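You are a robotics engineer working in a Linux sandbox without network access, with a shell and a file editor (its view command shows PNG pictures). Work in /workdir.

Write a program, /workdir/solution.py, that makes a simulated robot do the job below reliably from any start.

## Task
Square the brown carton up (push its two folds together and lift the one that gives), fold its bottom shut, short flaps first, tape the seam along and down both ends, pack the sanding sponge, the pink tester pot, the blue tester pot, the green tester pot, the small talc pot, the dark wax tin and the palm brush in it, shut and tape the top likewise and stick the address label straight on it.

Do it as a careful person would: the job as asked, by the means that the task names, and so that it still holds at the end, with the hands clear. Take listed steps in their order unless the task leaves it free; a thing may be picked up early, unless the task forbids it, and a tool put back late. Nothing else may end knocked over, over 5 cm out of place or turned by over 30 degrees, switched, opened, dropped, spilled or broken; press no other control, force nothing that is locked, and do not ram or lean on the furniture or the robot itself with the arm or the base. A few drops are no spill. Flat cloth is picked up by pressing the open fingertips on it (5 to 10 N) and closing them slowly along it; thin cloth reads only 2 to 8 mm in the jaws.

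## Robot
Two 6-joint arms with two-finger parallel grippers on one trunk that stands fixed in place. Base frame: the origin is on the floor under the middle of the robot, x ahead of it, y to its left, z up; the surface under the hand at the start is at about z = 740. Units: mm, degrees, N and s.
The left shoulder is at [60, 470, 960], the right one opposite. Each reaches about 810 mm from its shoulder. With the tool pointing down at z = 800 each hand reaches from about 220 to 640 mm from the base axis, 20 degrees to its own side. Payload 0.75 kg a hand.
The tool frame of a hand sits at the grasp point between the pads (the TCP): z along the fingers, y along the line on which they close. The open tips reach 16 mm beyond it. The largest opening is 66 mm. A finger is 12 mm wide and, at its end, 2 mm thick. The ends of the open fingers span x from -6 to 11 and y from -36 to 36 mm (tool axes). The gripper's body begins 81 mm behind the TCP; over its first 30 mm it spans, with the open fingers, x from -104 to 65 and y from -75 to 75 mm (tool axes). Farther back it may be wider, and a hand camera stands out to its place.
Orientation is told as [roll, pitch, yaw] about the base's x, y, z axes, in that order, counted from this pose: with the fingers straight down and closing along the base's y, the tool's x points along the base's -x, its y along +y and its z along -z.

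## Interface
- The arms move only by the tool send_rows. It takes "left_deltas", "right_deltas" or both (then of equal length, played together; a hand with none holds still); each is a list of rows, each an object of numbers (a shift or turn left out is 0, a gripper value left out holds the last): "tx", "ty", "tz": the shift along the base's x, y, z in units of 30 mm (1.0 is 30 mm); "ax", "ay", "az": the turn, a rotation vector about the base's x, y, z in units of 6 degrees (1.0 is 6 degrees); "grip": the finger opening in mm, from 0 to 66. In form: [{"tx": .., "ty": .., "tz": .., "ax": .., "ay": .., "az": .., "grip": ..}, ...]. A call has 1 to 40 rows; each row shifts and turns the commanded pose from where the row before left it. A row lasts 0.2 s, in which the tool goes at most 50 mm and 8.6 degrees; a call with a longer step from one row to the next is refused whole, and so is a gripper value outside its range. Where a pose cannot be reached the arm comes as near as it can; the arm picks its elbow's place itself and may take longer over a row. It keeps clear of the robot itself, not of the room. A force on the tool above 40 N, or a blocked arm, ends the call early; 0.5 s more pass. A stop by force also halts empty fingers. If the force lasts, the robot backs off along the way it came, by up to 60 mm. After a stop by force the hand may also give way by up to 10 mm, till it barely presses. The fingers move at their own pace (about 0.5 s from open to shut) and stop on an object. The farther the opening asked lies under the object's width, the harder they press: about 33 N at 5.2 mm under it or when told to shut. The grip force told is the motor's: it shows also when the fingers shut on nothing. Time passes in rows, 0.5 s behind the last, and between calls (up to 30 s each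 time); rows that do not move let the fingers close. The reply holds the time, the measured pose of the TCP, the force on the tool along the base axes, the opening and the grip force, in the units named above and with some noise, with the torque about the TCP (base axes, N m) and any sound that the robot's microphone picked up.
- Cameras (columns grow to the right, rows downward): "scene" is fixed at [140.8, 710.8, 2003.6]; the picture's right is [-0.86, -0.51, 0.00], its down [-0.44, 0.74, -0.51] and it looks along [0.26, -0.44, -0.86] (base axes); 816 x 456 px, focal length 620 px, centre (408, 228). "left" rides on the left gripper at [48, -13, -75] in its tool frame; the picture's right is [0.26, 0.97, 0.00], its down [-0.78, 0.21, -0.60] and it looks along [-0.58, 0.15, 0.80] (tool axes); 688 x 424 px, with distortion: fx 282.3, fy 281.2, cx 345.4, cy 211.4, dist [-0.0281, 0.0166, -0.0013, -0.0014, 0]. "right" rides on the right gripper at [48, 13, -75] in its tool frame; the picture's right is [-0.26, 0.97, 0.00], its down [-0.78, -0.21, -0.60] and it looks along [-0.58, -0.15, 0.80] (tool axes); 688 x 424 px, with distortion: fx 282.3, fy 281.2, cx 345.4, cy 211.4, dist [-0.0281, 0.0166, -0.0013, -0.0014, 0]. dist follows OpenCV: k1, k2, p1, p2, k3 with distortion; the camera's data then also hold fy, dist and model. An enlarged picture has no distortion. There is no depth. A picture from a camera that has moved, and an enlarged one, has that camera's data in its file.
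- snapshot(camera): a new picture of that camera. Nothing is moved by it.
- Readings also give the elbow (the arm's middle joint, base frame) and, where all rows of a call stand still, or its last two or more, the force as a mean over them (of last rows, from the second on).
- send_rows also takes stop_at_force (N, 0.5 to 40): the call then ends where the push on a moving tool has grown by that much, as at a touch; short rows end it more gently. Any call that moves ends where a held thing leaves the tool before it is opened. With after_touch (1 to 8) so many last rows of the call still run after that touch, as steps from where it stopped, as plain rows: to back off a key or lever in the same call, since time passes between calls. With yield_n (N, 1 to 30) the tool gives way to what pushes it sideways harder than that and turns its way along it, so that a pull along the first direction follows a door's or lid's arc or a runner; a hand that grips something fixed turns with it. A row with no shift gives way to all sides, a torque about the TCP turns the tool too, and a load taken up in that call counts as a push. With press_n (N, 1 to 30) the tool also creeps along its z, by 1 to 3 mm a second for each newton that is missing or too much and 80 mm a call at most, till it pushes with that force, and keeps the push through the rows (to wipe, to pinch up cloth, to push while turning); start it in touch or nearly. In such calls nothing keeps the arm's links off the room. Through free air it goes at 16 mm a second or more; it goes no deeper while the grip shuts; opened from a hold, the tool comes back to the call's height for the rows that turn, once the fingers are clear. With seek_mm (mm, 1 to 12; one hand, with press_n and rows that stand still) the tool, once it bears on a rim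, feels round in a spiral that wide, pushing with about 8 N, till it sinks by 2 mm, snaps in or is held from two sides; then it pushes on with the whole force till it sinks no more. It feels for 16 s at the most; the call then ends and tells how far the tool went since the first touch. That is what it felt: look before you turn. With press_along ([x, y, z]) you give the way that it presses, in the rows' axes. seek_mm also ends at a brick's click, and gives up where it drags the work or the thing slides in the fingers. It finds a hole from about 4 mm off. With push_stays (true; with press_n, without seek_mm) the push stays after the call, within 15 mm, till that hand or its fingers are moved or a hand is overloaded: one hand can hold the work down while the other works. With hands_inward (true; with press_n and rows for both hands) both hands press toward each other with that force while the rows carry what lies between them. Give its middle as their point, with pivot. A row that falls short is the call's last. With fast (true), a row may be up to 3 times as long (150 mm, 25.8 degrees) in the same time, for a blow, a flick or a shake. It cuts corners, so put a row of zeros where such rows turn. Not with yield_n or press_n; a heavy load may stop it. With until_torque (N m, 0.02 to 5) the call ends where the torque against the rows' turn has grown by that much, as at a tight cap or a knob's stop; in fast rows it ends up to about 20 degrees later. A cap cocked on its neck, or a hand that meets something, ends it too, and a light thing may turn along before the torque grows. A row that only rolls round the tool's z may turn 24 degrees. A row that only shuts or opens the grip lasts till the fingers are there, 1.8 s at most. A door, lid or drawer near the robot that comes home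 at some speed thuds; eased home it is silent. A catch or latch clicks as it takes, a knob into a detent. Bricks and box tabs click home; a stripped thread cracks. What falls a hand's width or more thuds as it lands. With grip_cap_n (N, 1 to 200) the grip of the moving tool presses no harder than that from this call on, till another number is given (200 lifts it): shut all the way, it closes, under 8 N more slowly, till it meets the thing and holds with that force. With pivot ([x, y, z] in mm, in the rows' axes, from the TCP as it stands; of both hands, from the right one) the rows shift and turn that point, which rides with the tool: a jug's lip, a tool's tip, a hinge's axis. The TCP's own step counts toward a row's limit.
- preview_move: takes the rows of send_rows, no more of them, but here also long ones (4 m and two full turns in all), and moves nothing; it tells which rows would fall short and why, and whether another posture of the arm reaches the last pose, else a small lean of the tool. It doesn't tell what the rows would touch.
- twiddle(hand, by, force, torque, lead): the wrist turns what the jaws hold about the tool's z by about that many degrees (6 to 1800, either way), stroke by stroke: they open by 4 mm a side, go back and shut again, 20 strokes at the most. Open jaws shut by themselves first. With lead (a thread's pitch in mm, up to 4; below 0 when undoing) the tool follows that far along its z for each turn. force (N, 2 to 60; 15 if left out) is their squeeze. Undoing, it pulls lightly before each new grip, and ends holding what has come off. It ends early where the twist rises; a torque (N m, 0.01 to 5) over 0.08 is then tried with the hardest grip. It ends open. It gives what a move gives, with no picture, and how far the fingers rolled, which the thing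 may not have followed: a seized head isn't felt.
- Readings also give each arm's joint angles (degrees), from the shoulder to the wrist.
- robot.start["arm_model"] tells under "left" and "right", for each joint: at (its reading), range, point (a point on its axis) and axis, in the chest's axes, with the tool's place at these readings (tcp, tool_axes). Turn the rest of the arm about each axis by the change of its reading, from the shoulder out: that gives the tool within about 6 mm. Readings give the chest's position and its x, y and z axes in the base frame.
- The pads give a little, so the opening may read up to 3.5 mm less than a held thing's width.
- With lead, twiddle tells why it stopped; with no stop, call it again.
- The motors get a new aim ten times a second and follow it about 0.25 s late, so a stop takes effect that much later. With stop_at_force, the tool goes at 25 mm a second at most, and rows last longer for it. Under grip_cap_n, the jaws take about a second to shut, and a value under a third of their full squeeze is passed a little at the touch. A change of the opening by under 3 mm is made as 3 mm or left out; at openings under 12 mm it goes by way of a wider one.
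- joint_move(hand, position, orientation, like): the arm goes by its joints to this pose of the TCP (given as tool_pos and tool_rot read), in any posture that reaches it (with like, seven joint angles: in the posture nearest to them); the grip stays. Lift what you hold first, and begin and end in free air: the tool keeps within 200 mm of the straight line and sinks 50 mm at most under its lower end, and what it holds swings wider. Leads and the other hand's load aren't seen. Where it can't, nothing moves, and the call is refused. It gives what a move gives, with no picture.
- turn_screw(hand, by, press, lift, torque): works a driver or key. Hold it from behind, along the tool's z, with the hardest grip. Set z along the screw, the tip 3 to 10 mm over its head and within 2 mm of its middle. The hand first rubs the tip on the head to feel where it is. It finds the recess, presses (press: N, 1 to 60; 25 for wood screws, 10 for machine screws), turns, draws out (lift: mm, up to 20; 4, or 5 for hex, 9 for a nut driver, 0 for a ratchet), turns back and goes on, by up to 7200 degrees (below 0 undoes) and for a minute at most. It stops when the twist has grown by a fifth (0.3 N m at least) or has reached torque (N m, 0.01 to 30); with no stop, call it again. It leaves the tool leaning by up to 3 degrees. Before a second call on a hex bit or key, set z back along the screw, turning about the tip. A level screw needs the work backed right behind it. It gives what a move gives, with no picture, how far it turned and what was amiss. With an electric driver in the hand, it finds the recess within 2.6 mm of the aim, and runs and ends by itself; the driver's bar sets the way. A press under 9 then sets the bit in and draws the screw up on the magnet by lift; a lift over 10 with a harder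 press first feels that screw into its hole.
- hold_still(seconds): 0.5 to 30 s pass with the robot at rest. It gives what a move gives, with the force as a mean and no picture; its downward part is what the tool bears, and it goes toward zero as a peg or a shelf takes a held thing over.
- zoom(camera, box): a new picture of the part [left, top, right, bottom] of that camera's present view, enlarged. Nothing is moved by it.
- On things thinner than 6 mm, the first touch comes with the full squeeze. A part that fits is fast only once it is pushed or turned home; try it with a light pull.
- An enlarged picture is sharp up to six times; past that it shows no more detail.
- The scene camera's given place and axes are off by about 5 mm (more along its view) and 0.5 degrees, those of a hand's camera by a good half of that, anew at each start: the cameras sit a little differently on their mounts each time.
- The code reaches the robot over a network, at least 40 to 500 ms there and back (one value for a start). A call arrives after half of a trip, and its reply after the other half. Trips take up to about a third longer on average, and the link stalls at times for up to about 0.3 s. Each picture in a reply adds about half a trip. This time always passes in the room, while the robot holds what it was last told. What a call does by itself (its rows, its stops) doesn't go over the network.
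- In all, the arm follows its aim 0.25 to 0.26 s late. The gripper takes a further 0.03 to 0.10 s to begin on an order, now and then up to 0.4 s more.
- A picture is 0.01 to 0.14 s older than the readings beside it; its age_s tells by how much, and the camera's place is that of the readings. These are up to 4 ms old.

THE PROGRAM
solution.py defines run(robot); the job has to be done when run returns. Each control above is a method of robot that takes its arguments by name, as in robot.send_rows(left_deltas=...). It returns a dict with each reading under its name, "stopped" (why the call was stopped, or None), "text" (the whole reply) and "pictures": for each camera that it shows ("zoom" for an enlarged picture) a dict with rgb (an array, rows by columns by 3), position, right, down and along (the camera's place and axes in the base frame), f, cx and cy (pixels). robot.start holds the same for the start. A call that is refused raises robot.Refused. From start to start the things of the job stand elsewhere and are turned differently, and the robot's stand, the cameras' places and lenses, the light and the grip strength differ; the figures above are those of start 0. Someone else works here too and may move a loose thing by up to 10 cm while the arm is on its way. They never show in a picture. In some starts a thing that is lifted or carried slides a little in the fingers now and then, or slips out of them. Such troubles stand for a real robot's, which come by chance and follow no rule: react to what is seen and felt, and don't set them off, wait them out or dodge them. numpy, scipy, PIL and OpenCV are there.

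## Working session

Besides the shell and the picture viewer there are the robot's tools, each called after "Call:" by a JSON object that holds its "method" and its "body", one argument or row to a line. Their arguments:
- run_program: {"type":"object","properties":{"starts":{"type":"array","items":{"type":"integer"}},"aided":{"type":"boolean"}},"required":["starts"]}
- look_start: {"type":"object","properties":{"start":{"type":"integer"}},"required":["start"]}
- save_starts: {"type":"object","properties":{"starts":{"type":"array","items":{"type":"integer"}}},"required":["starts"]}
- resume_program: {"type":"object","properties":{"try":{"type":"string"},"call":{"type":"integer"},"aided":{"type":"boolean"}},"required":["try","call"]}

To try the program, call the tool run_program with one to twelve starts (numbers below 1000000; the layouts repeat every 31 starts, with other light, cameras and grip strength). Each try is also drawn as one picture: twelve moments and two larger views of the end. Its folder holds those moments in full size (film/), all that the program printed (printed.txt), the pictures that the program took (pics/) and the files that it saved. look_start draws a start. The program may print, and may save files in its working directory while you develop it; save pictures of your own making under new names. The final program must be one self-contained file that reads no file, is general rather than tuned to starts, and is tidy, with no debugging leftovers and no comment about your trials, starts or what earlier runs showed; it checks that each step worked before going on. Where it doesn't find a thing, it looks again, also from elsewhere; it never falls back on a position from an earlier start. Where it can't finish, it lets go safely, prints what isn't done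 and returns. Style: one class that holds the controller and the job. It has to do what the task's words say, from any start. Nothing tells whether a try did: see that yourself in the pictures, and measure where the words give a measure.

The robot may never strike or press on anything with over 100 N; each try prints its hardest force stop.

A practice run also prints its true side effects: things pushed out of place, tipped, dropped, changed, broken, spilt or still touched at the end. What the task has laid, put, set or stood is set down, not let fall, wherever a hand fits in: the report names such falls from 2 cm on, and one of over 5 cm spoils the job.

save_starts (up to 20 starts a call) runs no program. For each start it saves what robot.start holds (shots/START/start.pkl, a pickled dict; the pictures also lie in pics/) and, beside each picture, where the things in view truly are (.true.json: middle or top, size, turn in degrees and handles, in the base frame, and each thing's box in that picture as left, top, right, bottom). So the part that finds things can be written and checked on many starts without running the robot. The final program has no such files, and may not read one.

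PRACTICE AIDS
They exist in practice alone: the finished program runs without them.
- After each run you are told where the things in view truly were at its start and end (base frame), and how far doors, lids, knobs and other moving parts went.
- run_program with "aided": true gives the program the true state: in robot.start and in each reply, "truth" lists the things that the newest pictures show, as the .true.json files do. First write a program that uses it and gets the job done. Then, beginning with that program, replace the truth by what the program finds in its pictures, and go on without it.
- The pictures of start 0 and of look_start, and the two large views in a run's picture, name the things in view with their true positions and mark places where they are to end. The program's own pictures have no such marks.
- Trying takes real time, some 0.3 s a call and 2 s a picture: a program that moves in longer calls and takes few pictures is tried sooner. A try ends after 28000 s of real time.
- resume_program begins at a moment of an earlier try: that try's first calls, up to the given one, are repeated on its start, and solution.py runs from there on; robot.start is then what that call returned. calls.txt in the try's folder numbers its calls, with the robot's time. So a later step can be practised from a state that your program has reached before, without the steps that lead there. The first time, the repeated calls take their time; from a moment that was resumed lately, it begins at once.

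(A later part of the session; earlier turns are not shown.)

```bash
cd /workdir; for s in 10 15 31 17 34 35 44; do echo "#### $s"; grep -E "taped|tape seen|Mishap|trouble|push |ready|down" runs/086_start$s/log.txt | cut -c1-260 | head -60; done
```

```text
#### 10
 138  . down l [404. 236. 740.] err [-0.  0.  0.] F [-1.  0.  9.] gap 0.0 r [ 401. -211.  741.] err [-0. -1.  1.] F [-1. -1. 11.] gap 0.0
 426  ready roller [-146.    0.  -10.] err [-1.  0.  2.] g22.0/24 TRUE -152,-11 lean 59/60 yt -1,-1 box [ 1. -6.] p73
 432  push 13.0 roller [-95.   4.  11.] err [17.  5.  9.] g22.0/24 TRUE -102,11 lean 66/67 yt -2,-6 box [ 1. -6.] p74
 436  down roller [-75.   8. -10.] err [24. 10. 30.] g23.4/24 TRUE -74,9 lean 76/70 yt -3,-14 box [ 1. -6.] p75
 472 taped True ['rip', 'rip', 'rip', 'rip', 'rip', 'rip', 'rip', 'rip', 'rip', 'rip', 'rip', 'rip', 'rip', 'rip', 'snap']
 479 tape seen [0.2 0.  nan]
 479  >> trouble p80 [378. -36. 881.] yaw -28 V- tilt 0 th 88 fb90 bb90 lb90 rb90
 479 !! LET GO <run_path>.Mishap: the tape has not taken ['seal']
 578  ready roller [-146.    1.   -9.] err [-1.  1.  3.] g22.0/24 TRUE -152,-11 lean 60/60 yt 1,1 box [1. 0.] p101
 584  push 13.0 roller [-125.   -1.   -6.] err [-13.   1.  -8.] g22.7/24 TRUE -138,-15 lean 60/64 yt 1,-3 box [1. 0.] p102
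 588  down roller [-118.   -1.  -39.] err [-18.   1. -11.] g23.4/24 TRUE -139,-56 lean 56/63 yt 1,-5 box [1. 0.] p103
 624 taped True ['rip', 'rip', 'rip', 'rip', 'rip', 'rip', 'rip', 'rip', 'rip', 'rip', 'rip', 'snap']
 631 tape seen [0.2 0.2 nan]
1177  ready roller [-146.    3.   -8.] err [-2.  3.  4.] g22.0/24 TRUE -149,-8 lean 60/60 yt 0,2 box [ 0. -1.] p172
1183  push 13.0 roller [-96.   2.   9.] err [16.  5.  7.] g22.0/24 TRUE -100,8 lean 66/67 yt -1,-5 box [ 0. -1.] p173
1188  down roller [-76.   7. -11.] err [24. 10. 29.] g23.0/24 TRUE -72,7 lean 76/69 yt -4,-16 box [ 0. -1.] p174
1225 taped True ['rip', 'rip', 'rip', 'rip', 'rip', 'rip', 'rip', 'rip', 'rip', 'rip', 'rip', 'rip', 'snap']
1231 tape seen [0.2 0.  nan]
1231  >> trouble p179 [438. -37. 797.] yaw -29 V+ tilt 0 th 88 ft90 bt90 lt91 rt92
1231 !! LET GO <run_path>.Mishap: the tape has not taken ['seal']
1323  ready roller [-146.    2.  -10.] err [-2.  2.  2.] g22.0/23 TRUE -149,-9 lean 60/60 yt 1,2 box [1. 0.] p197
1330  push 13.0 roller [-129.    1.   -3.] err [-17.   3.  -6.] g22.3/24 TRUE -137,-8 lean 62/64 yt 3,-3 box [1. 0.] p198
1334  down roller [-118.    0.  -40.] err [-18.   3. -12.] g23.4/24 TRUE -137,-57 lean 56/63 yt 1,-5 box [1. 0.] p199
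1370 taped True ['rip', 'rip', 'rip', 'rip', 'rip', 'rip', 'rip', 'rip', 'rip', 'rip', 'snap']
1376 tape seen [0.2 0.1 nan]
#### 15
 140  . down l [411. 282. 744.] err [ 0. -2.  4.] F [-6.  1.  2.] gap 0.0 r [ 406. -163.  740.] err [ 0. -1.  0.] F [-3. -3. 13.] gap 0.0
 463  ready roller [-146.    1.  -11.] err [-1.  1.  1.] g22.0/25 TRUE -148,-10 lean 59/60 yt 0,0 box [ 0. -5.] p69
 469  push 9.0 roller [-121.   -0.   -8.] err [-5.  2. -9.] g23.4/24 TRUE -138,-25 lean 56/64 yt -2,-3 box [ 0. -5.] p70
 474  down roller [-120.   -0.  -43.] err [-15.   3. -12.] g23.8/25 TRUE -139,-60 lean 54/62 yt -2,-5 box [ 1. -5.] p71
 514 taped True ['rip', 'rip', 'rip', 'rip', 'rip', 'rip', 'rip', 'rip', 'rip', 'rip', 'rip', 'snap']
 521 tape seen [0.2 0.2 nan]
1134  ready roller [-146.    2.   -9.] err [-1.  2.  3.] g22.0/25 TRUE -151,-7 lean 58/60 yt -1,0 box [ 1. -1.] p136
1141  push 13.0 roller [-91.   1.   8.] err [21.  3.  7.] g22.0/25 TRUE -97,8 lean 65/67 yt -2,-6 box [ 1. -1.] p137
1147  down roller [-72.   7. -12.] err [28.  9. 29.] g23.0/25 TRUE -69,7 lean 74/69 yt -5,-16 box [ 1. -1.] p138
1187 taped True ['rip', 'rip', 'rip', 'rip', 'rip', 'rip', 'rip', 'rip', 'rip', 'rip', 'rip', 'rip', 'snap']
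1194 tape seen [ 0.2 -0.   nan]
1194  >> trouble p143 [439.  -7. 797.] yaw -28 V+ tilt 0 th 88 ft90 bt90 lb90 lt91 rt92
1194 !! LET GO <run_path>.Mishap: the tape has not taken ['seal']
1306  ready roller [-146.    1.  -10.] err [-1.  1.  2.] g22.0/25 TRUE -148,-7 lean 59/60 yt 0,-1 box [-0. -0.] p161
1314  push 13.0 roller [-121.   -1.   -8.] err [-9.  1. -9.] g23.4/25 TRUE -137,-22 lean 56/64 yt -1,-5 box [ 0. -0.] p162
1319  down roller [-117.    1.  -42.] err [-16.   3. -11.] g24.1/25 TRUE -137,-60 lean 54/62 yt -3,-6 box [ 0. -0.] p163
1360 taped True ['rip', 'rip', 'rip', 'rip', 'rip', 'rip', 'rip', 'rip', 'rip', 'rip', 'rip', 'rip', 'snap']
1366 tape seen [0.2 0.2 nan]
#### 31
 124  . down l [412. 188. 740.] err [ 3. -2.  0.] F [-5.  4.  5.] gap 0.0 r [ 417. -257.  740.] err [-0. -0. -0.] F [-7. -5. 12.] gap 0.0
 437  ready roller [-145.    0.  -12.] err [-0.  0. -0.] g21.8/33 TRUE -151,-11 lean 61/60 yt -2,-2 box [ 0. -2.] p75
 443  push 13.0 roller [-94.   2.  11.] err [18.  4.  9.] g21.8/33 TRUE -102,9 lean 68/68 yt -2,-8 box [ 0. -2.] p76
 448  down roller [-74.   7. -10.] err [26.  9. 29.] g23.0/33 TRUE -74,10 lean 78/71 yt -6,-17 box [ 0. -2.] p77
 483 taped True ['rip', 'rip', 'rip', 'rip', 'rip', 'rip', 'rip', 'rip', 'rip', 'rip', 'rip', 'rip', 'rip', 'snap']
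 490 tape seen [0.2 0.  nan]
 490  >> trouble p82 [408. -59. 881.] yaw -32 V- tilt 0 th 88 fb90 bb90 lb92 rb92
 490 !! LET GO <run_path>.Mishap: the tape has not taken ['seal']
 606  ready roller [-146.    1.  -11.] err [-2.  1.  1.] g21.8/33 TRUE -151,-10 lean 61/60 yt -0,-2 box [-2. -1.] p102
 612  push 13.0 roller [-128.    2.   -7.] err [-16.   4.  -8.] g22.2/33 TRUE -138,-13 lean 62/64 yt 1,-6 box [-2. -1.] p103
 616  down roller [-119.    1.  -41.] err [-18.   3. -10.] g23.4/33 TRUE -140,-58 lean 56/62 yt -0,-8 box [-2. -1.] p104
 654 taped True ['rip', 'rip', 'rip', 'rip', 'rip', 'rip', 'rip', 'rip', 'rip', 'rip', 'rip', 'rip', 'rip', 'snap']
 659 tape seen [0.2 0.2 nan]
1223  ready roller [-145.    1.  -11.] err [-1.  1.  1.] g21.8/33 TRUE -148,-11 lean 61/60 yt -3,-2 box [-2. -2.] p173
1229  push 13.0 roller [-130.    2.   -2.] err [-18.   4.  -4.] g21.8/33 TRUE -136,-6 lean 63/64 yt -2,-6 box [-2. -2.] p174
1234  down roller [-119.    0.  -40.] err [-19.   3. -10.] g23.0/33 TRUE -137,-57 lean 56/62 yt -4,-8 box [-2. -2.] p175
1272 taped True ['rip', 'rip', 'rip', 'rip', 'rip', 'rip', 'rip', 'rip', 'rip', 'rip', 'rip', 'rip', 'rip', 'snap']
1277 tape seen [0.2 0.1 nan]
#### 17
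 164  . down l [374. 257. 742.] err [ 7. -2.  2.] F [-0.  0.  4.] gap 0.0 r [ 393. -189.  742.] err [-0. -2.  2.] F [-3. -2.  8.] gap 0.0
 544  ready roller [-143.    0.   -9.] err [1. 0. 3.] g21.8/34 TRUE -149,-8 lean 60/60 yt -0,1 box [ 0. -3.] p82
 552  push 13.0 roller [-94.   2.  10.] err [17.  4.  7.] g21.8/33 TRUE -101,9 lean 67/68 yt -1,-5 box [ 1. -3.] p83
 558  down roller [-71.   7.  -6.] err [28. 10. 33.] g22.8/33 TRUE -70,10 lean 77/72 yt -3,-13 box [ 1. -3.] p84
 597 taped True ['rip', 'rip', 'rip', 'rip', 'rip', 'rip', 'rip', 'rip', 'rip', 'rip', 'rip', 'rip', 'rip', 'snap']
 605 tape seen [0.2 0.  nan]
 605  >> trouble p89 [373. -33. 881.] yaw -28 V- tilt 0 th 88 fb90 bb90 lb91 rb91
 605 !! LET GO <run_path>.Mishap: the tape has not taken ['seal']
 711  ready roller [-146.   -0.   -8.] err [-1. -0.  4.] g21.8/33 TRUE -151,-7 lean 59/60 yt 0,1 box [-1. -2.] p107
 718  push 13.0 roller [-128.    2.    1.] err [-16.   4.  -2.] g21.8/33 TRUE -133,2 lean 64/65 yt 2,-2 box [-0. -1.] p108
 724  down roller [-131.   10.   -6.] err [-32.  13.  33.] g21.8/33 TRUE -137,-4 lean 68/68 yt 4,-7 box [-0. -1.] p109
 730  ready roller [-110.   -2.   19.] err [-1.  1.  2.] g22.0/32 TRUE -116,19 lean 68/69 yt -3,-8 box [-0. -2.] p110
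 737  push 29.0 roller [-62.  -2.  31.] err [16.  0. -3.] g22.0/33 TRUE -70,28 lean 75/76 yt -4,-14 box [-0. -2.] p111
 742  down roller [-44.   2.   7.] err [22.  3. 20.] g21.8/33 TRUE -50,10 lean 80/79 yt -2,-18 box [-0. -2.] p112
 784 taped False ['rip', 'rip', 'rip', 'rip', 'rip', 'rip', 'rip', 'rip', 'rip', 'rip', 'rip', 'snap', 'rip', 'rip', 'rip', 'snap']
 792 tape seen [0.2 0.1 nan]
 792  >> trouble p117 [378. -23. 881.] yaw -29 V- tilt 0 th 88 fb90 bb90 lb91 rb91
 792 !! LET GO <run_path>.Mishap: the tape has not taken ['seal']
 897  ready roller [-145.    1.   -9.] err [-0.  1.  3.] g21.8/33 TRUE -149,-7 lean 60/60 yt 0,2 box [-0. -2.] p135
 904  push 13.0 roller [-129.   -1.   -5.] err [-18.   2.  -8.] g22.1/33 TRUE -138,-7 lean 62/64 yt 1,-2 box [-0. -2.] p136
 909  down roller [-122.   -2.  -40.] err [-23.   1. -13.] g23.0/33 TRUE -139,-50 lean 57/63 yt 1,-4 box [-0. -2.] p137
 948 taped True ['rip', 'rip', 'rip', 'rip', 'rip', 'rip', 'rip', 'rip', 'rip', 'rip', 'rip', 'snap']
 956 tape seen [0.2 nan nan]
1580  ready roller [-146.    2.   -9.] err [-1.  2.  3.] g21.8/33 TRUE -152,-7 lean 59/60 yt 0,0 box [0. 1.] p206
1587  push 13.0 roller [-95.   0.   7.] err [17.  2.  4.] g21.8/33 TRUE -101,8 lean 66/67 yt -1,-6 box [0. 1.] p207
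1592  down roller [-75.   8.  -7.] err [24. 10. 31.] g22.8/33 TRUE -78,6 lean 74/71 yt 0,-13 box [0. 1.] p208
1631 taped False ['rip', 'rip', 'rip', 'rip', 'rip', 'rip', 'rip', 'rip', 'rip', 'rip', 'rip', 'rip', 'snap']
1638 tape seen [0.2 0.  nan]
1638  >> trouble p213 [449. -48. 796.] yaw -29 V+ tilt 0 th 88 bt90 lt91 rt91
1638 !! LET GO <run_path>.Mishap: the tape has not taken ['seal']
1740  ready roller [-145.    1.  -11.] err [-0.  1.  1.] g21.8/33 TRUE -151,-7 lean 60/60 yt 0,1 box [1. 1.] p231
1747  push 13.0 roller [-91.  -1.   7.] err [20.  1.  4.] g21.8/33 TRUE -100,8 lean 66/68 yt -1,-5 box [1. 1.] p232
1752  down roller [-71.   8.  -7.] err [28. 10. 32.] g22.7/33 TRUE -72,8 lean 76/71 yt -2,-12 box [1. 1.] p233
#### 34
 190  . down l [373. 244. 739.] err [-1.  1. -1.] F [-2.  3.  8.] gap 0.0 r [ 407. -203.  743.] err [ 0. -0.  3.] F [-2.  2.  9.] gap 0.0
 339  >> trouble p51 [387.  36. 881.] yaw -127 V- tilt 0 th 97 fb-8 bb-3 lb-4
 339 !! LET GO <run_path>.Mishap: a short flap has caught on a long one ['crease_short_flaps']
 630  ready roller [-147.    1.  -12.] err [-3.  1.  0.] g21.8/31 TRUE -154,-13 lean 59/60 yt 1,-1 box [ 1. -4.] p88
 638  push 13.0 roller [-121.    3.   -5.] err [-10.   5.  -8.] g22.8/31 TRUE -139,-19 lean 58/64 yt -2,-3 box [ 1. -4.] p89
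 642  down roller [-114.    1.  -38.] err [-15.   3. -11.] g23.4/30 TRUE -138,-56 lean 55/63 yt -5,-5 box [ 2. -4.] p90
 681 taped True ['rip', 'rip', 'rip', 'rip', 'rip', 'rip', 'rip', 'rip', 'rip', 'rip', 'rip', 'rip', 'snap']
 689 tape seen [0.2 0.2 nan]
1258  ready roller [-146.    2.   -8.] err [-1.  2.  4.] g21.8/31 TRUE -153,-8 lean 59/60 yt -0,0 box [1. 0.] p155
1266  push 13.0 roller [-96.   3.   9.] err [16.  4.  7.] g21.8/31 TRUE -103,9 lean 66/67 yt -1,-5 box [1. 0.] p156
1271  down roller [-78.   9. -11.] err [23. 11. 30.] g23.4/31 TRUE -77,7 lean 76/69 yt -1,-14 box [1. 0.] p157
1309 taped False ['rip', 'rip', 'rip', 'rip', 'rip', 'rip', 'rip', 'rip', 'rip', 'rip', 'rip', 'snap']
1314 tape seen [0.2 0.  nan]
1314  >> trouble p162 [441. -58. 796.] yaw -29 V+ tilt 0 th 88 ft90 bt90 lt91 rt92
1314 !! LET GO <run_path>.Mishap: the tape has not taken ['seal']
1415  ready roller [-147.    2.  -10.] err [-3.  2.  2.] g21.8/31 TRUE -155,-9 lean 59/60 yt 0,0 box [1. 1.] p180
1422  push 13.0 roller [-123.    2.    2.] err [-11.   4.   0.] g21.8/31 TRUE -133,-0 lean 63/65 yt 1,-5 box [1. 1.] p181
1428  down roller [-127.   16.   -6.] err [-27.  18.  35.] g21.8/31 TRUE -134,-1 lean 69/68 yt 2,-11 box [1. 1.] p182
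1434  ready roller [-110.   -1.   17.] err [0. 1. 3.] g22.1/31 TRUE -122,13 lean 66/69 yt -4,-11 box [2. 1.] p183
1441  push 29.0 roller [-61.  -3.  29.] err [19. -1. -0.] g22.1/31 TRUE -72,25 lean 72/74 yt -4,-16 box [2. 1.] p184
1446  down roller [-44.   7.   1.] err [25.  5. 25.] g21.8/31 TRUE -51,7 lean 78/76 yt -4,-22 box [2. 1.] p185
1486 taped False ['rip', 'rip', 'rip', 'rip', 'rip', 'rip', 'rip', 'rip', 'rip', 'snap']
1492 tape seen [0.2 0.1 nan]
1492  >> trouble p190 [445. -51. 797.] yaw -31 V+ tilt 0 th 88 ft90 bt90 lt91 rt92
1492 !! LET GO <run_path>.Mishap: the tape has not taken ['seal']
1607  ready roller [-144.    0.  -10.] err [1. 0. 2.] g21.8/31 TRUE -146,-9 lean 60/60 yt 0,-1 box [0. 0.] p211
1614  push 13.0 roller [-128.    0.   -2.] err [-16.   2.  -4.] g22.1/32 TRUE -137,-8 lean 62/64 yt 1,-5 box [0. 0.] p212
1619  down roller [-119.   -0.  -40.] err [-19.   2. -12.] g23.1/31 TRUE -137,-55 lean 56/63 yt -2,-7 box [0. 0.] p213
1658 taped True ['rip', 'rip', 'rip', 'rip', 'rip', 'rip', 'rip', 'rip', 'rip', 'rip', 'rip', 'rip', 'snap']
1665 tape seen [0.2 0.1 nan]
#### 35
 179  . down l [375. 205. 741.] err [-0.  1.  1.] F [-1.  1. 10.] gap 0.0 r [ 397. -239.  744.] err [-1.  3.  4.] F [1. 2. 5.] gap 0.0
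 503  ready roller [-144.    0.  -12.] err [ 0.  0. -0.] g21.7/30 TRUE -145,-10 lean 60/59 yt -4,-1 box [-0. -5.] p73
 511  push 13.0 roller [-97.   1.   8.] err [14.  2.  5.] g21.7/30 TRUE -97,11 lean 68/66 yt -4,-6 box [ 0. -5.] p74
 516  down roller [-76.   5.  -8.] err [23.  8. 31.] g23.1/30 TRUE -71,9 lean 77/70 yt -5,-14 box [ 0. -5.] p75
 554 taped True ['rip', 'rip', 'rip', 'rip', 'rip', 'rip', 'rip', 'rip', 'rip', 'rip', 'rip', 'rip', 'snap']
 561 tape seen [ 0.2 -0.   nan]
 561  >> trouble p80 [367. -66. 881.] yaw -30 V- tilt 0 th 88 fb90 bb90 lb92 rb91
 561 !! LET GO <run_path>.Mishap: the tape has not taken ['seal']
 668  ready roller [-145.    0.  -11.] err [-0.  0.  1.] g21.7/30 TRUE -151,-12 lean 60/60 yt -5,1 box [ 2. -2.] p98
 676  push 13.0 roller [-127.   -0.   -3.] err [-15.   2.  -6.] g22.4/30 TRUE -138,-12 lean 61/64 yt -4,-3 box [ 2. -2.] p99
 680  down roller [-118.   -1.  -37.] err [-18.   2. -10.] g23.1/30 TRUE -137,-52 lean 57/62 yt -6,-6 box [ 2. -2.] p100
 719 taped True ['rip', 'rip', 'rip', 'rip', 'rip', 'rip', 'rip', 'rip', 'rip', 'rip', 'rip', 'snap']
 726 tape seen [0.2 0.2 nan]
1318  ready roller [-146.    1.  -10.] err [-2.  1.  2.] g21.7/30 TRUE -144,-8 lean 61/60 yt 2,1 box [ 1. -2.] p168
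1326  push 13.0 roller [-93.   0.   9.] err [18.  2.  6.] g21.7/30 TRUE -94,7 lean 68/68 yt 1,-5 box [ 1. -2.] p169
1331  down roller [-74.   6. -13.] err [26.  9. 26.] g22.8/30 TRUE -66,8 lean 78/71 yt -5,-17 box [ 1. -2.] p170
1371 taped True ['rip', 'rip', 'rip', 'rip', 'rip', 'rip', 'rip', 'rip', 'rip', 'rip', 'rip', 'snap']
1377 tape seen [0.2 0.  nan]
1377  >> trouble p175 [431. -71. 797.] yaw -33 V+ tilt 0 th 88 ft90 bt90 lt90 rt91
1377 !! LET GO <run_path>.Mishap: the tape has not taken ['seal']
1481  ready roller [-143.   -0.  -11.] err [ 1. -0.  1.] g21.7/30 TRUE -143,-8 lean 62/61 yt 1,1 box [2. 0.] p193
1488  push 13.0 roller [-125.   -2.   -5.] err [-14.   0.  -8.] g22.8/30 TRUE -138,-21 lean 60/65 yt 0,-2 box [2. 0.] p194
1493  down roller [-122.   -3.  -38.] err [-22.   1. -11.] g23.1/30 TRUE -137,-55 lean 58/63 yt -1,-4 box [2. 0.] p195
1533 taped True ['rip', 'rip', 'rip', 'rip', 'rip', 'rip', 'rip', 'rip', 'rip', 'rip', 'rip', 'snap']
1538 tape seen [0.2 0.1 nan]
#### 44
 106  >> trouble p28 [495.  71. 747.] yaw -90 N+ tilt 0 th 2 
 106 !! LET GO <run_path>.Mishap: the blue tester pot is not in the hand ['square_up', 'relocate', 'pick', 'check_held']
 166  . down l [427. 294. 739.] err [-1.  1. -1.] F [-0.  1.  8.] gap 0.0 r [ 409. -151.  741.] err [2. 3. 1.] F [-5. -6.  9.] gap 0.0
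 437  ready roller [-142.    1.  -11.] err [1. 3. 0.] g21.9/28 TRUE -147,-12 lean 61/61 yt -3,-3 box [ 0. -3.] p78
 443  push 13.0 roller [-105.   12.   15.] err [ 8. 14. 14.] g21.9/27 TRUE -109,16 lean 63/63 yt -2,-4 box [ 0. -3.] p79
 447  down roller [-87.  13.  -1.] err [16. 16. 42.] g22.2/27 TRUE -85,11 lean 69/64 yt -2,-10 box [ 0. -3.] p80
 491 taped False ['rip', 'rip', 'rip', 'rip', 'rip', 'rip', 'rip', 'rip', 'rip', 'rip', 'rip', 'rip', 'snap']
 496 tape seen [0.2 0.  nan]
 496  >> trouble p85 [411. -30. 881.] yaw -31 V- tilt 0 th 88 fb90 bb90 lb91 rb91
 496 !! LET GO <run_path>.Mishap: the tape has not taken ['seal']
 582  ready roller [-145.    1.   -9.] err [-1.  1.  1.] g21.9/27 TRUE -149,-10 lean 60/60 yt -2,-1 box [1. 2.] p103
 588  push 13.0 roller [-122.    1.   -5.] err [-10.   2.  -9.] g22.8/27 TRUE -137,-19 lean 59/64 yt -4,-4 box [1. 2.] p104
 592  down roller [-116.    1.  -38.] err [-16.   3. -12.] g23.7/27 TRUE -136,-58 lean 56/63 yt -6,-5 box [1. 2.] p105
 627 taped True ['rip', 'rip', 'rip', 'rip', 'rip', 'rip', 'rip', 'rip', 'rip', 'rip', 'rip', 'snap']
 632 tape seen [0.2 0.2 nan]
1133  ready roller [-145.   -0.  -12.] err [-1. -0. -0.] g21.9/27 TRUE -148,-12 lean 60/60 yt -3,-2 box [ 1. -1.] p170
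1141  push 13.0 roller [-95.   3.  12.] err [18.  5. 10.] g21.9/27 TRUE -100,8 lean 64/65 yt -5,-6 box [ 1. -1.] p171
1145  down roller [-75.   8.  -2.] err [27. 11. 40.] g22.5/27 TRUE -72,9 lean 72/68 yt -4,-12 box [ 1. -1.] p172
1181 taped False ['rip', 'rip', 'rip', 'rip', 'rip', 'rip', 'rip', 'rip', 'rip', 'rip', 'snap', 'rip', 'rip', 'rip', 'snap']
1187 tape seen [0.2 0.1 nan]
1187  >> trouble p177 [435. -12. 797.] yaw -31 V+ tilt 0 th 88 ft90 bb90 bt90 lt91 rt92
1187 !! LET GO <run_path>.Mishap: the tape has not taken ['seal']
1272  ready roller [-137.   -9.  -16.] err [ 0.  1. -2.] g21.9/27 TRUE -143,-13 lean 61/61 yt -16,-9 box [ 2. -1.] p195
1277  push 13.0 roller [-97.   4.   8.] err [15.  6.  6.] g21.9/27 TRUE -103,12 lean 66/65 yt -17,-11 box [ 2. -1.] p196
1282  down roller [-81.  15.  -5.] err [20. 17. 37.] g21.9/27 TRUE -82,8 lean 70/66 yt -15,-15 box [ 2. -1.] p197
1286  ready roller [-111.   -4.   12.] err [-2.  2. -1.] g21.9/27 TRUE -114,22 lean 72/68 yt -17,-15 box [ 2. -1.] p198
1292  >> trouble p199 [441.  -9. 797.] yaw -34 V+ tilt 1 th 88 fb90 ft90 bt90 lt91
1292 !! LET GO <run_path>.Mishap: stopped in row 6 (right hand): the force on the tool passed its limit at 40 N (the readings are from after the stop); the commanded ['seal', 'tape', 'tape_near_end', 'move', 'follow']
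1315  >> trouble p200 [452. -13. 797.] yaw -32 V+ tilt 0 th 88 ft90 bt90 lb90 lt91 rt92
1323  >> trouble p201 [452. -13. 797.] yaw -32 V+ tilt 0 th 88 ft90 bt90 lb90 lt91 rt92
    def let_go(s): s.dev_log('!! LET GO',traceback.format_exc().strip().split('\n')[-1][:150],[f.name for f in traceback.extract_tb(__import__('sys').exc_info()[2])][1:]); super().let_go(); s.fails+=1; assert s.fails<s.MAXFAIL,'too many troubles'
AssertionError: too many troubles
```

```bash
cd /workdir; sed -n '/def tape(self/,/def seal/p' src_085/q_tape.py; cat src/b_poses.py
```

```text
    def tape(self):
        """Runs the gun up the far end, along the seam and down the near end; tells whether the strip is whole."""
        top, (u, v) = self.carton.rim + 3.5 * EZ, level_axes(self.carton.yaw)
        wall, depth = CORNER[0] + ROLLER, 52.0

        def at(along, up, lean, inward=0.0, down=0.0, aside=0.0):
            roller = top + along * u + (aside + 0.3 * down) * v + up * EZ
            return {"right": (*self.on_gun(roller, gun_axes(-u, lean)), inward * u - down * EZ)}

        def height():
            tip, tool = self.pose("right")
            return (tip + tool @ self.lever["right"] - top)[2]

        self.swing(at(wall + 36, 20, 14, aside=-60))
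        self.move(at(wall + 28, -40, 10))
        self.settle("right")
        self.gauge_gun()
        self.move(at(wall + 15, -depth, 6), step=6)
        self.settle("right")
        self.move(at(wall, -depth, 4), at(wall, -depth, 4, -7), step=5, rest=2)
        face = wall - self.bear("right", 16)
        landing = (wall + face) / 2 - 27
        self.dev_gun('press')
        self.move(at(face, -36, 4, -7), step=5)
        self.sounds.clear()
        self.move(at(face, -12, 4, -7), at(face, 0, 4, -5), at(face, 12, 4, -2), at(face - 3, 24, 4), at(landing, 27, 4), step=5)
        self.settle("right")
        caught = "rip" in self.sounds
        self.dev_gun('above')
        self.move(at(landing, 18, 4, 0, 2), at(landing - 2, ROLLER, 4, -1, 8), step=4, rest=1)
        self.dev_gun('landed')
        self.move(at(landing - 10, ROLLER, 5, -1, 16), at(50, ROLLER, 10, -1, 16), step=8, rest=2)
        self.dev_gun('50')
        steady = (top + 60 * v + 10 * u, tilted(-u, v, 20, 35, 1))
        top = top + np.clip(height() - ROLLER + 4, 0, 12) * EZ
        self.move({"left": self.planned("left")})
        self.shift(left=25 * EZ)
        self.move({"left": shifted(steady, 20 * EZ - 30 * u)}, grips={"left": 0})
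        self.move({"left": shifted(steady, 20 * EZ)}, {"left": steady}, {"left": (*steady, -22 * EZ)}, step=6, rest=2)
        self.move(at(0, ROLLER, 20, -1, 13), at(-95, ROLLER, 48, -1, 12), step=8, rest=2)
        self.dev_gun('-95')
        self.move(at(-115, ROLLER, 51, -1, 13), step=5)
        self.dev_gun('-115')
        self.move(at(-130, ROLLER, 52, 0, 13), step=4)
        self.dev_gun('-130')
        self.move(at(-wall - 10, ROLLER, 53, 0, 13), step=4, rest=1)
        self.dev_gun('past')
        self.move(at(-wall - 8, -12, 60), step=4)
        self.settle("right", tries=1)
        self.dev_gun('ready')
        self.move(at(-wall, -12, 60, 6), step=4, rest=1)
        self.dev_gun('push')
        face = self.bear("right", 18) - wall
        self.dev_gun('below')
        self.move(at(face, -34, 58, 6), step=5, rest=1)
        self.dev_gun('-34')
        whole = caught and "snap" not in self.sounds and self.sounds.count("rip") >= 5
        self.move(at(face, -depth, 54, 7), step=5, rest=2)
        depth += np.clip(height() + depth + 2, 0, 12)
        self.move(at(face, -depth, 54, 7), step=5, rest=1)
        face += self.bear("right", 10)
        self.dev_gun('down')
        self.move(*(at(face - out, -depth, lean, 4) for out, lean in ((0, 48), (3, 38), (8, 28))), step=5, rest=2)
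        self.move(at(-wall - 35, -depth + 10, 38), step=8)
        self.move(at(-wall - 35, 45, 25), step=12)
        whole = whole and self.sounds[-1] == "snap"
        self.dev_gun('off')
        self.move({"left": self.planned("left")})
        self.shift(left=90 * EZ + 120 * EY)
        self.move(at(-60, 60, 10, aside=-60), step=15)
        return whole

    def seal(self):


# The carton: half its length and width, its flaps, and the height of its rim bottom up and upright.
HALF_LENGTH, HALF_WIDTH, HALF_HEIGHT, FLAP = 120.0, 85.0, 55.5, 85.0
LYING, INVERTED, UPRIGHT = TABLE, 936.5, 854.5
CORNER = np.array([HALF_LENGTH + 3, HALF_WIDTH + 3])

# Balls that cover a hand (x, y, z from the fingertip, radius), and the robot's deck as a block.
HAND_BALLS = np.array([(0, -33, -6, 6), (0, 33, -6, 6), (0, -38, -40, 13), (0, 38, -40, 13), (0, -40, -75, 20), (0, 40, -75, 20),
                       (0, -55, -112, 22), (0, 55, -112, 22), (0, 0, -115, 28), (52, 0, -100, 24), (-72, 0, -138, 32),
                       (0, 0, -165, 45), (0, 0, -216, 45)], float)
DECK = (np.array([-135.0, 0.0, 593.0]), np.eye(3), np.array([300.0, 800.0, 300.0]))


def arm_balls(hand, q, carried=()):
    """Centres and radii of balls that cover forearm, hand and what it carries."""
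    tip, tool, elbow, wrist, _ = chain(hand, q)
    balls = np.vstack([HAND_BALLS, *carried])
    forearm = [wrist + (elbow - wrist) * share for share in (0.2, 0.4, 0.6, 0.8, 1.0)]
    return np.vstack([tip + balls[:, :3] @ tool.T, forearm]), np.concatenate([balls[:, 3], [40.0] * 5])


def block_distance(points, block):
    centre, frame, half = block
    beyond = np.abs((points - centre) @ frame) - half
    return np.linalg.norm(np.maximum(beyond, 0), axis=1) + np.minimum(beyond.max(axis=1), 0)


def level_axes(yaw):
    return heading(yaw), heading(yaw + 90)


def tilted(along, across, lean_along, lean_across, camera):
    """Axes of a hand whose jaws close across, with its body leant along and across by so many degrees."""
    upright = axes(leaning(-along, lean_along), camera * along)
    return turn(np.cross(EZ, across) * lean_across) @ upright


def reaching(hand, tip, lean):
    """Axes of a hand whose body leans toward its shoulder, with its camera toward the robot."""
    return axes(leaning(unit(at_height(tip - SHOULDER[hand], 0)), lean), -EX)


def stand_grip(centre, yaw, tipped, tilt=32.0, splay=0.0, back=0.0, depth=36.0):
    """Both hands on the short flaps that face the robot, the lying carton being tipped up so far."""
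    u, v = level_axes(yaw)
    body = turn(-u * tipped)
    fingers = leaning(v, 90 - tilt)
    poses = {}
    for hand in HANDS:
        flap = about_z(SIDE[hand] * splay)
        tip = SIDE[hand] * 122 * u - 52 * v + 5 * EZ + flap @ (-(FLAP - depth) * v - fingers * back)
        poses[hand] = (centre + body @ tip, body @ flap @ axes(fingers, -EZ))
    return poses


def short_flap_grip(rim, yaw, hand, fold, lean, radius=50.0):
    """A hand that holds the short flap on its side from above, folded inward so far."""
    u, v = level_axes(yaw)
    flap = turn(-v * SIDE[hand] * fold)
    hinge = rim + SIDE[hand] * HALF_LENGTH * u - 3.5 * EZ
    return hinge + flap @ (EZ * radius + SIDE[hand] * 2 * u), flap @ axes(leaning(-v, lean), -v)


def on_flap(hinge, inward, fold, radius, off=5.0):
    """The point so far off the outer face of a flap."""
    c, s = cos_sin(fold)
    return hinge + inward * (radius * s - off * c) + EZ * (radius * c + off * s)


def flap_force(inward, fold, radius):
    """The push that folds a long flap so far."""
    c, s = cos_sin(fold)
    return (inward * c - EZ * s) * (100 + 7.5 * fold) / radius


def by_finger(point, frame, outward, opening=66.0):
    """The pose at which the fingertip that lies toward outward is at the point."""
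    across = frame[:, 1] * np.sign(frame[:, 1] @ outward)
    return point - across * opening / 2, frame


def corner_pinch(middle, turned, roll, tilt, force=0.0, off=0.0):
    """Both hands with two opposite corners between their open fingers, on a line through the middle that is turned so far."""
    line = heading(turned)
    poses = {}
    for hand in HANDS:
        inward = -SIDE[hand] * line
        frame = turn(np.cross(EZ, inward) * tilt) @ turn(line * roll) @ axes(inward, EZ)
        poses[hand] = (middle - inward * (norm(CORNER) - 22 + off), frame, inward * force)
    return poses


def gun_axes(travel, lean):
    """The tape gun on its roller, with its handle leant so far toward where it travels."""
    c, s = cos_sin(lean)
    return np.column_stack([-EZ * c - travel * s, -travel * c + EZ * s, np.cross(EZ, travel)])


# The tape gun's frame lies in its roller: x away from the handle, y toward the roll, z up as it lies.
GUN_SLIDE = (np.array([-202.0, 33.0, -20.0]), axes(leaning(EX, 8), -EX))
GUN_NEAREST = 549.0
GUN_WEIGHT = (4.0, np.array([-120.0, 50.0, 0.0]))
GUN_BALLS = np.array([(0, 0, 0, 28), (-50, 25, 0, 35), (-107, 60, 0, 62), (-220, 33, 0, 18), (-285, 33, 0, 18)], float)
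GUN_ROLL, GUN_HANDLE = np.array([-107.5, 60.0, 0.0]), np.array([-230.4, 32.0, -4.0])
ROLLER, ROLLER_HEIGHT = 12.5, 771.0
END_WALL = CORNER[0] + ROLLER


def gun_grip(slant):
    """The hand's pose in the gun's frame, as near to the roll as the fingers go and at this slant to the handle."""
    return np.array([-176.0, 33.0, -28.0]), axes(leaning(EX, slant), EX)


def on_gun(roller, frame, hold):
    """The pose of a hand that has this hold on a gun that is there."""
    return roller + frame @ hold[0], frame @ hold[1]


def gun_balls(hold):
    """Balls that cover the gun, as seen from the fingertips that hold it."""
    return np.column_stack([(GUN_BALLS[:, :3] - hold[0]) @ hold[1], GUN_BALLS[:, 3]])


def viewing(hand, eye, target, side):
    """The pose at which a hand's camera, on the given side of the hand, sees the target above the fingers."""
    sight = np.array([-0.30, -0.07 * SIDE[hand], 1.0])
    frame = axes(target - eye, side) @ axes(sight, EX).T
    return eye - frame @ np.array([48.0, 13.0 * SIDE[hand], -75.0 - TIP]), frame


# The goods: width and the height of the widest rim, colour, and how each goes in.
# The tall ones stay in the middle, clear of the short flaps' arcs.
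# place and entry are (u, v); camera is the hand camera's bearing from u; the hand leans toward it and tilts toward the middle.
Good = namedtuple("Good", "width height hue strength banded place entry camera lean tilt")
GOODS = {"sanding sponge": Good(50.0, 25.0, None, 0, True, (87, -34), (66, -32), 90, 12, 27),
         "pink tester pot": Good(44.0, 44.0, 22, 0.2, True, (20, -55), (20, -38), 180, 15, 20),
         "blue tester pot": Good(44.0, 44.0, -127, 0.2, True, (20, 55), (20, 38), 180, 15, 20),
         "green tester pot": Good(44.0, 44.0, 111, 0.11, True, (20, 0), (-26, 0), 180, 12, 0),
         "small talc pot": Good(52.0, 44.0, -14, 0.09, True, (-21, -30), (-30, -30), 180, 6, 12),
         "dark wax tin": Good(54.0, 26.0, 45, 0.3, True, (85, 50), (80, 44), 0, -29, 24),
         "palm brush": Good(38.0, 35.0, 59, 0.35, False, (-19, 31), (-32, 31), 180, 6, 12)}
FLOOR, BITE, SPONGE_OFFSET = 747.0, 19.0, 24.0
LABEL_HALF, LABEL_HEIGHT = 57.0, 815.0


def label_grip(nip, yaw, pitch, slant):
    """The right hand with one finger over and one under a label that points along yaw and so far down; it comes in at a slant."""
    return nip, axes(leaning(heading(yaw), 90 - pitch), heading(yaw - 90)) @ about_y(slant)


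def dab(tip, force=0.0):
    """The left hand's shut fingertips pressing down on a point."""
    return {"left": (tip, reaching("left", tip, 42), -force * EZ)}


def upright_block(middle, yaw, half_length, half_width, top):
    return at_height(middle, TABLE), about_z(yaw), np.array([half_length, half_width, top - TABLE])


def block_round(solids, frame):
    corners = np.vstack(solids) @ frame
    return frame @ (corners.min(axis=0) + corners.max(axis=0)) / 2, frame, np.ptp(corners, axis=0) / 2
```

```bash
cd /workdir; cat src/p_fold.py
```

```text
    # ---- Squaring up and standing ----

    def drag_flat(self):
        """Slides the flat carton under two fingertips to where the hands get at its folds."""
        spot = self.flat_spot()

        def fingers(rim, yaw, up=60.0, force=np.zeros(3)):
            tips = {hand: rim + SIDE[hand] * 150 * heading(yaw) + (11 + up) * EZ for hand in HANDS}
            return {hand: (tip, reaching(hand, tip, 14), force) for hand, tip in tips.items()}

        for _ in range(3):
            if norm(self.carton.rim - spot) < 16 and abs(self.carton.yaw + 90) < 5:
                return
            rim, yaw = self.approach(fingers, 0)
            pull = 2 * unit(spot - rim)
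            self.move(fingers(rim, yaw, 8), step=15)
            self.settle(*HANDS, tries=1)
            self.move(*[fingers(rim, yaw, 8)] * 5, fingers(rim, yaw, 8, pull), fingers(spot, -90, 8, pull), step=6, rest=2, press_n=4, press_along=[0, 0, -1])
            self.dev_rep('dragged')
            self.move(fingers(spot, -90, 80), step=15)
            self.settle(*HANDS)
            self.expect(rim=spot, yaw=-90.0)
            self.find_carton()

    def push_folds(self):
        """Pushes the two folds together, lifts the one that gives and bends the walls past square."""
        start = self.carton.skew if self.carton.skew > 6 else 2.0

        def folds(rim, yaw, angle, slide=0.0):
            u, v = level_axes(yaw)
            front = rim - 30 * v + (slide - HALF_WIDTH * cos_sin(start)[0]) * u
            return front - 124 * u, front + 122 * u + 170 * (cos_sin(angle)[0] * u + cos_sin(angle)[1] * EZ * (angle > 3))

        def beside(rim, yaw, up=70.0):
            (u, v), (left, right) = level_axes(yaw), folds(rim, yaw, start)
            return {"left": (left - 15 * u + up * EZ, axes(leaning(u, 14), u)), "right": (right + 16 * u + up * EZ, tilted(-v, u, 8, 10, 1))}

        rim, yaw = self.approach(beside, 0)
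        u, v = level_axes(yaw)
        self.move(beside(rim, yaw, 14), step=15)
        self.settle(*HANDS)
        self.touch_down(beside(rim, yaw, 0))

        def push(force, angle, slide=0.0, lean=14.0, roll=0.0, lift=0.0):
            left, right = folds(rim, yaw, angle, slide)
            squeeze = unit(right - left) * force
            return {"left": (left, axes(leaning(u, lean), u) @ about_z(roll), squeeze - 4 * EZ),
                    "right": (right, tilted(-v, u, 8, 10, 1), EZ * lift - squeeze)}

        self.dev_rep('down')
        self.move(push(0, start, lift=-3), push(6, start, lift=-2), step=3, rest=2)
        self.dev_rep('touch')
        if start < 10:
            span = norm(self.pose("left")[0] - self.pose("right")[0])
            self.move(push(16, start), push(20, 5, lift=4), push(22, 10, lift=4), step=5, rest=4, patience=0)
            self.dev_rep(22)
            self.dev_see('10')
            for force in (20, 23, 24):
                self.move(push(force, 20, lift=2), step=5, rest=3, patience=0)
                self.dev_rep(force)
                if norm(self.pose("left")[0] - self.pose("right")[0]) < span - 4:
                    break
            else:
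                self.move(push(10, 5), step=8)
                raise Mishap("neither fold gives")
        self.move(*(push(*args) for args in ((12, 24, 5), (8, 35, 20, 22), (5, 50, 45, 32, 90)) if args[1] > min(start, 49)), step=8)
        self.dev_see('50')
        middle = rim + (110 - HALF_WIDTH * cos_sin(start)[0]) * u

        def bend(angle, levelled, lean):
            c, s = cos_sin(angle)
            tip = turn(v * np.degrees(np.arctan2(170 * s, 240 + 170 * c)) * levelled)
            left, right = tip @ (-240 * u), tip @ (170 * (c * u + s * EZ))
            hinge = middle - 30 * v - u * ((left + right) @ u) / 2
            return {"left": (hinge + left - 2 * u + 2 * EZ, axes(leaning(u, lean), -v), 2 * u),
                    "right": (hinge + right - 4 * EZ, tilted(-v, u, 0, 10, 1), -2 * u)}

        self.move(*(bend(*args) for args in ((60, .5, 35), (75, .8, 38), (90, 1, 40), (105, 1, 45), (120, 1, 50), (135, 1, 55))), step=8, rest=20)
        self.dev_see('over')
        self.move(*(bend(*args) for args in ((120, .9, 55), (105, .6, 55), (95, .3, 55), (85, .1, 50), (75, 0, 50), (60, 0, 50))), step=10)
        self.shift(left=-20 * u + 25 * EZ, right=40 * u + 50 * EZ)
        self.shift(left=-20 * u + 130 * EZ, right=20 * u + 30 * EZ)
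        self.expect(rim=middle, skew=85.0)

    def square_up(self):
        if self.carton.skew < 6:
            for name in GOODS:
                if min(self.out_of_the_way(middle[None])[0] - radius for middle, radius in discs(name, self.goods[name])) < 0:
                    self.relocate(name)
            self.drag_flat()
        if self.carton.skew < 65:
            self.push_folds()
        self.find_carton({"skew": 55.0}, {"skew": 25.0}, {"skew": 2.0})
        if self.carton.skew < 65:
            raise Mishap("the carton has not stayed square")

    def stand(self):
        """Takes the lying carton by the short flaps that face the robot and stands it on its other end."""
        if self.carton.rim[2] == INVERTED:
            return
        up, nearest = (HALF_WIDTH + 4.5) * EZ, [self.bench[0, 0] + 95, self.blocks["roll"][0][1] + 205, INVERTED]
        spots = [np.maximum(self.work_spot(INVERTED) - [back, aside, 0], nearest) for back in (0, 20, 40) for aside in (0, 20, 40)]

        def tipping(rim, yaw, tilt, spot):
            for tipped in range(0, 91, 15):
                share, (c, s) = tipped / 90, cos_sin(tipped)
                middle = at_height(rim + (spot - rim) * share, TABLE + 140 * s + 88 * c + 25)
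                yield stand_grip(middle, yaw + (-90 - yaw) * share, tipped, tilt, 20 * share)

        def worth(tilt, spot):
            ways = [stand_grip(self.carton.rim + up, self.carton.yaw, 0, tilt), *tipping(*self.carton[:2], tilt, spot)]
            return min(20, *(self.ease(hand, [way[hand] for way in ways], 0, ("goods", "carton", "arm")) for hand in HANDS))

        tilt, spot = max(product((32, 36, 40, 44, 48, 52), spots), key=lambda plan: worth(*plan))
        self.dev_log('tilt', tilt, spot, worth(tilt, spot))
        rim, yaw = self.approach(lambda rim, yaw: shifted_way(stand_grip(rim + up, yaw, 0, 55, back=90), 50 * EZ), 56)
        self.move(stand_grip(rim + up, yaw, 0, tilt, back=65))
        self.settle(*HANDS)
        self.move(stand_grip(rim + up, yaw, 0, tilt), step=12)
        self.settle(*HANDS, tries=1)
        self.pinch_flaps(*HANDS)
        self.set_down, self.doubts = self.lower_carton, [{"rim": at_height(spot, height), "yaw": -90.0} for height in (LYING, INVERTED)]
        self.move(*tipping(rim, yaw, tilt, spot), step=15)
        self.settle(*HANDS, tries=1, within=4)
        middle = spot - (HALF_HEIGHT - 10) * EZ
        self.move(stand_grip(middle, -90, 90, tilt, 20), step=4, rest=1)
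        self.set_down = None
        self.grip(left=20, right=20)
        self.move(stand_grip(middle, -90, 90, 20, 15), step=15)
        self.grip(left=40, right=40)
        self.move(stand_grip(middle, -90, 90, 7, 8, depth=-15), step=15)
        self.expect(Carton(spot, -90.0, 90.0, np.array([-8.0, -8.0, 0, 0])))
        self.find_carton({"rim": at_height(spot, LYING)})
        if self.carton.rim[2] != INVERTED:
            raise Mishap("the carton has not stayed on its end")

    def pinch_flaps(self, *hands):
        self.grip(**dict.fromkeys(hands, 0))
        self.dev_rep('pinched')
        if not all(1.2 < self.gap(hand) < 9 for hand in hands):
            raise Mishap("a hand has missed its flap")

    def lower_carton(self):
        self.set_down = None
        depth = min(self.pose(hand)[0][2] for hand in HANDS) - TABLE - 60
        self.move({hand: shifted(self.planned(hand), -min(depth, 60) * EZ) for hand in HANDS}, step=4, stop_at_force=8)

    # ---- Folding ----

    def carry_by_short_flaps(self):
        """Takes the standing carton by its short flaps to the work spot and keeps hold of them; gives that spot."""
        spot = self.work_spot(self.carton.rim[2])

        def both(rim, yaw, fold=-10.0, radius=115.0):
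            return {hand: short_flap_grip(rim, yaw, hand, fold, -20, radius) for hand in HANDS}

        rim, yaw = self.approach(both, 56)
        self.move(both(rim, yaw, -3, 50), step=12)
        self.settle(*HANDS)
        self.pinch_flaps(*HANDS)
        carrying = [both(rim + (spot - rim) * share + 5 * EZ, yaw + (-90 - yaw) * share, -3, 50) for share in (0, 0.5, 1)]
        self.move(*carrying, both(spot, -90, -3, 50), step=15)
        self.expect(rim=spot, yaw=-90.0)
        return spot

    def bend_long_flaps_out(self, angle):
        """Pushes both long flaps outward from inside, by so many degrees."""
        (rim, yaw, _, folds), (u, v) = self.carton, level_axes(self.carton.yaw)
        first = -max(*folds[2:], 0)

        def push(fold, off=4.0, lift=0.0):
            return {hand: (on_flap(rim - SIDE[hand] * HALF_WIDTH * v + lift * EZ, -SIDE[hand] * v, fold, 62, off),
                           tilted(SIDE[hand] * u, v, 35, 0, -1)) for hand in HANDS}

        self.swing(push(first, 12, 70), dict.fromkeys(HANDS, 0))
        self.move(push(first, 12), step=15)
        self.settle(*HANDS)
        self.move(push(15), push(35), push(angle), step=8, rest=15)
        self.move(push(35), push(15), push(10, 4, 90), step=15)
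        self.expect(folds=np.array([*folds[:2], 36 - angle, 36 - angle]))
        self.find_carton()

    def free_short_flaps(self):
        """Bends long flaps back that lean into the short flaps' way."""
        if max(self.carton.folds[2:]) > 10:
            self.bend_long_flaps_out(40)

    def crease_short_flaps(self):
        """Starts the crease of each short flap while the other hand steadies the carton."""
        self.free_short_flaps()
        spot = self.carry_by_short_flaps()

        def hold(hand, fold, radius=50.0):
            return {hand: short_flap_grip(spot, -90, hand, fold, -20 - 0.4 * max(fold - 10, 0) * (hand == "right"), radius)}

        self.move({**hold("left", 15), **hold("right", -14)})
        for hand in HANDS:
            self.move(*(hold(hand, fold) for fold in (15, 30, 42, 18)), step=10)
            self.grip(**{hand: 30})
            self.move(hold(hand, 18, 110), shifted_way(hold(hand, -20, 110), 30 * EZ - 40 * SIDE[hand] * EY), step=20)
        self.expect(folds=np.array([10.0, 10.0, 0, 0]))
        self.find_carton()
        if min(self.carton.folds[:2]) < 5:
            self.bend_long_flaps_out(40)
            raise Mishap("a short flap has caught on a long one")

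    def tuck_short_flaps(self):
        """Bends both short flaps so far in that they spring back no higher than level."""
        self.free_short_flaps()
        splay = np.clip(-min(self.carton.folds[:2]), 0, 30)

        def push(rim, yaw, fold=-splay, lean=35.0, off=50.0, lift=75.0):
            inward = {hand: -SIDE[hand] * heading(yaw) for hand in HANDS}
            return {hand: (on_flap(rim - HALF_LENGTH * way + (lift - 3.5) * EZ, way, fold, 62, off), axes(leaning(way, lean), way))
                    for hand, way in inward.items()}

        rim, yaw = self.approach(push, 40)
        bends = [push(rim, yaw, fold, lean, 6, 0)
                 for fold, lean in ((15, 35), (30, 33), (50, 30), (70, 30), (90, 30), (110, 25), (125, 18), (140, 10), (150, 5), (158, 0))]
        self.move(push(rim, yaw, lift=20), push(rim, yaw, off=24, lift=0), step=15)
        self.settle(*HANDS)
        self.move(*bends, step=8)
        self.reading = self.robot.hold_still(seconds=25)
        self.dev_rep('tucked')
        self.dev_see('in')
        self.move(*bends[-2:3:-1], push(rim, yaw, 70, 30, 25, 0), push(rim, yaw, 50, 30, 25, 60), step=15)
        longs = self.carton.folds[2:]
        self.expect(folds=np.array([90, 90, *longs]))
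        self.find_carton({"folds": np.array([30, 90, *longs])}, {"folds": np.array([90, 30, *longs])})
        if min(self.carton.folds[:2]) < 55:
            raise Mishap("a short flap has sprung up again")

    def take_long_flaps(self, hands):
        """Takes hold of upright long flaps, the far one with the left hand; with both hands, carries the carton to the gun."""
        splays = np.clip(-self.carton.folds[2:], -30, 30)
        spot, new_yaw = self.plan_taping(self.carton.rim[2])

        def near(rim, yaw, lean, radius=32.0, out=0.0):
            u, v = level_axes(yaw)
            return rim - (HALF_WIDTH + out * splays[0]) * v + 58 * u + (radius + 15) * EZ, tilted(u, v, lean, 0, -1)

        def worth(lean):
            return min(33, self.ease("right", [near(*self.carton[:2], lean), near(spot, new_yaw, lean)], 0, ("goods", "carton", "arm")))

        def hold(rim, yaw, radius=110.0, out=1.4):
            u, v = level_axes(yaw)
            far = rim + (HALF_WIDTH + out * splays[1]) * v - 45 * u + radius * EZ, tilted(-u, v, 20 + 0.2 * (radius - 32), 0, 1)
            return {hand: far if hand == "left" else near(rim, yaw, slant, radius, out) for hand in hands}

        slant = max((20, 10, 0, -10), key=worth)
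        self.dev_log('slant', slant, worth(slant))
        rim, yaw = self.approach(hold, 56)
        self.move(hold(rim, yaw, 60, 1.2), hold(rim, yaw, 32, 0.6), step=12)
        self.settle(*hands)
        self.pinch_flaps(*hands)
        if hands == HANDS:
            carrying = [hold(rim + (spot - rim) * share + 2 * EZ, yaw + (new_yaw - yaw) * share**0.6, 32, 0) for share in np.linspace(0, 1, 9)]
            self.move(hold(rim, yaw, 32, 0), *carrying, hold(spot, new_yaw, 32, 0), step=15)
            self.settle(*HANDS, tries=1)
            self.expect(rim=spot, yaw=new_yaw)
            self.dev_see('carried')
            self.grip(right=30)
            self.move({"right": hold(spot - 40 * heading(new_yaw), new_yaw, 90, 0)["right"]}, step=15)

    def fold_long_flaps(self):
        """The right hand folds the near flap; the left, which holds the far one, folds that and takes over both."""
        (rim, yaw, _, folds), holding = self.carton, self.planned("left")
        (u, v), first = level_axes(yaw), folds[2] if folds[2] > 30 else 0.0

        def near(fold, radius=70.0, off=3.0, effort=1.0):
            push = flap_force(v, fold, radius) * effort
            return {"right": (on_flap(rim - HALF_WIDTH * v + 20 * u, v, fold, radius, off), tilted(u, v, 25, -17, -1), push),
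                    "left": (*holding, -v * (push @ v))}

        def far(fold, lean, radius, opening, effort=1.0):
            point = on_flap(rim + HALF_WIDTH * v - 45 * u, -v, fold, radius, 3)
            return {"left": (*by_finger(point, tilted(-u, v, 20, -lean, 1), v, opening), flap_force(-v, fold, radius) * effort)}

        clear = 20 + max(-folds[2], 0)
        self.swing({"right": near(0, 115, clear + 5)["right"][:2]}, {"right": 0})
        self.move(near(first, 70, clear, 0), step=15)
        self.settle("right")
        self.move(*(near(fold) for fold in np.linspace(first, 90, 7)), step=7)
        self.move({"right": (*self.planned("right"), -18 * EZ)}, step=6, rest=2)
        self.dev_see('pressed')
        self.move(far(20, 20, 32, 6, 0), far(35, 35, 32, 6, 0), step=8)
        self.grip(left=28)
        self.move(far(25, 20, 70, 28, 0), step=12)
        self.move(*(far(fold, lean, 71, 28) for fold, lean in ((40, 15), (55, 10), (72, 5), (90, 0))), step=7)
        self.move({"left": (*self.planned("left"), -24 * EZ), "right": self.planned("right")}, step=6, rest=2)
        self.shift(right=80 * EZ + 30 * u - 40 * v)

    def press_long_flaps(self):
        """Presses both long flaps, which lean inward, down with the left hand's open fingers."""
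        def above(rim, yaw, up=100.0, force=0.0):
            u, v = level_axes(yaw)
            return {"left": (rim - 45 * u + up * EZ, tilted(-u, v, 20, 0, 1), -force * EZ)}

        rim, yaw = self.approach(lambda rim, yaw: {"left": above(rim, yaw)["left"][:2]}, 66)
        self.settle("left")
        self.move(above(rim, yaw, 50), above(rim, yaw, 20, 12), step=6)
        self.move(above(rim, yaw, 3, 20), step=4, rest=2, grips={"left": 28})

    def shut_long_flaps(self):
        """Folds the long flaps and leaves the left hand on both, across the seam."""
        near, far = self.carton.folds[2:]
        if far > 30:
            self.press_long_flaps()
        else:
            self.take_long_flaps(HANDS if near < 30 else ("left",))
            self.fold_long_flaps()
        self.dev_see('shut')
        self.dev_rep('shut')
        self.expect(folds=np.full(4, 90.0))
        self.find_carton({"folds": np.array([90, 90, 45.0, 90])}, {"folds": np.array([90, 90, 90, 45.0])}, hands=("right",))
        if min(self.carton.folds[2:]) < 68 or abs(self.pose("left")[0][2] - self.carton.rim[2] - 3) > 14:
            raise Mishap("the long flaps are not down")
```

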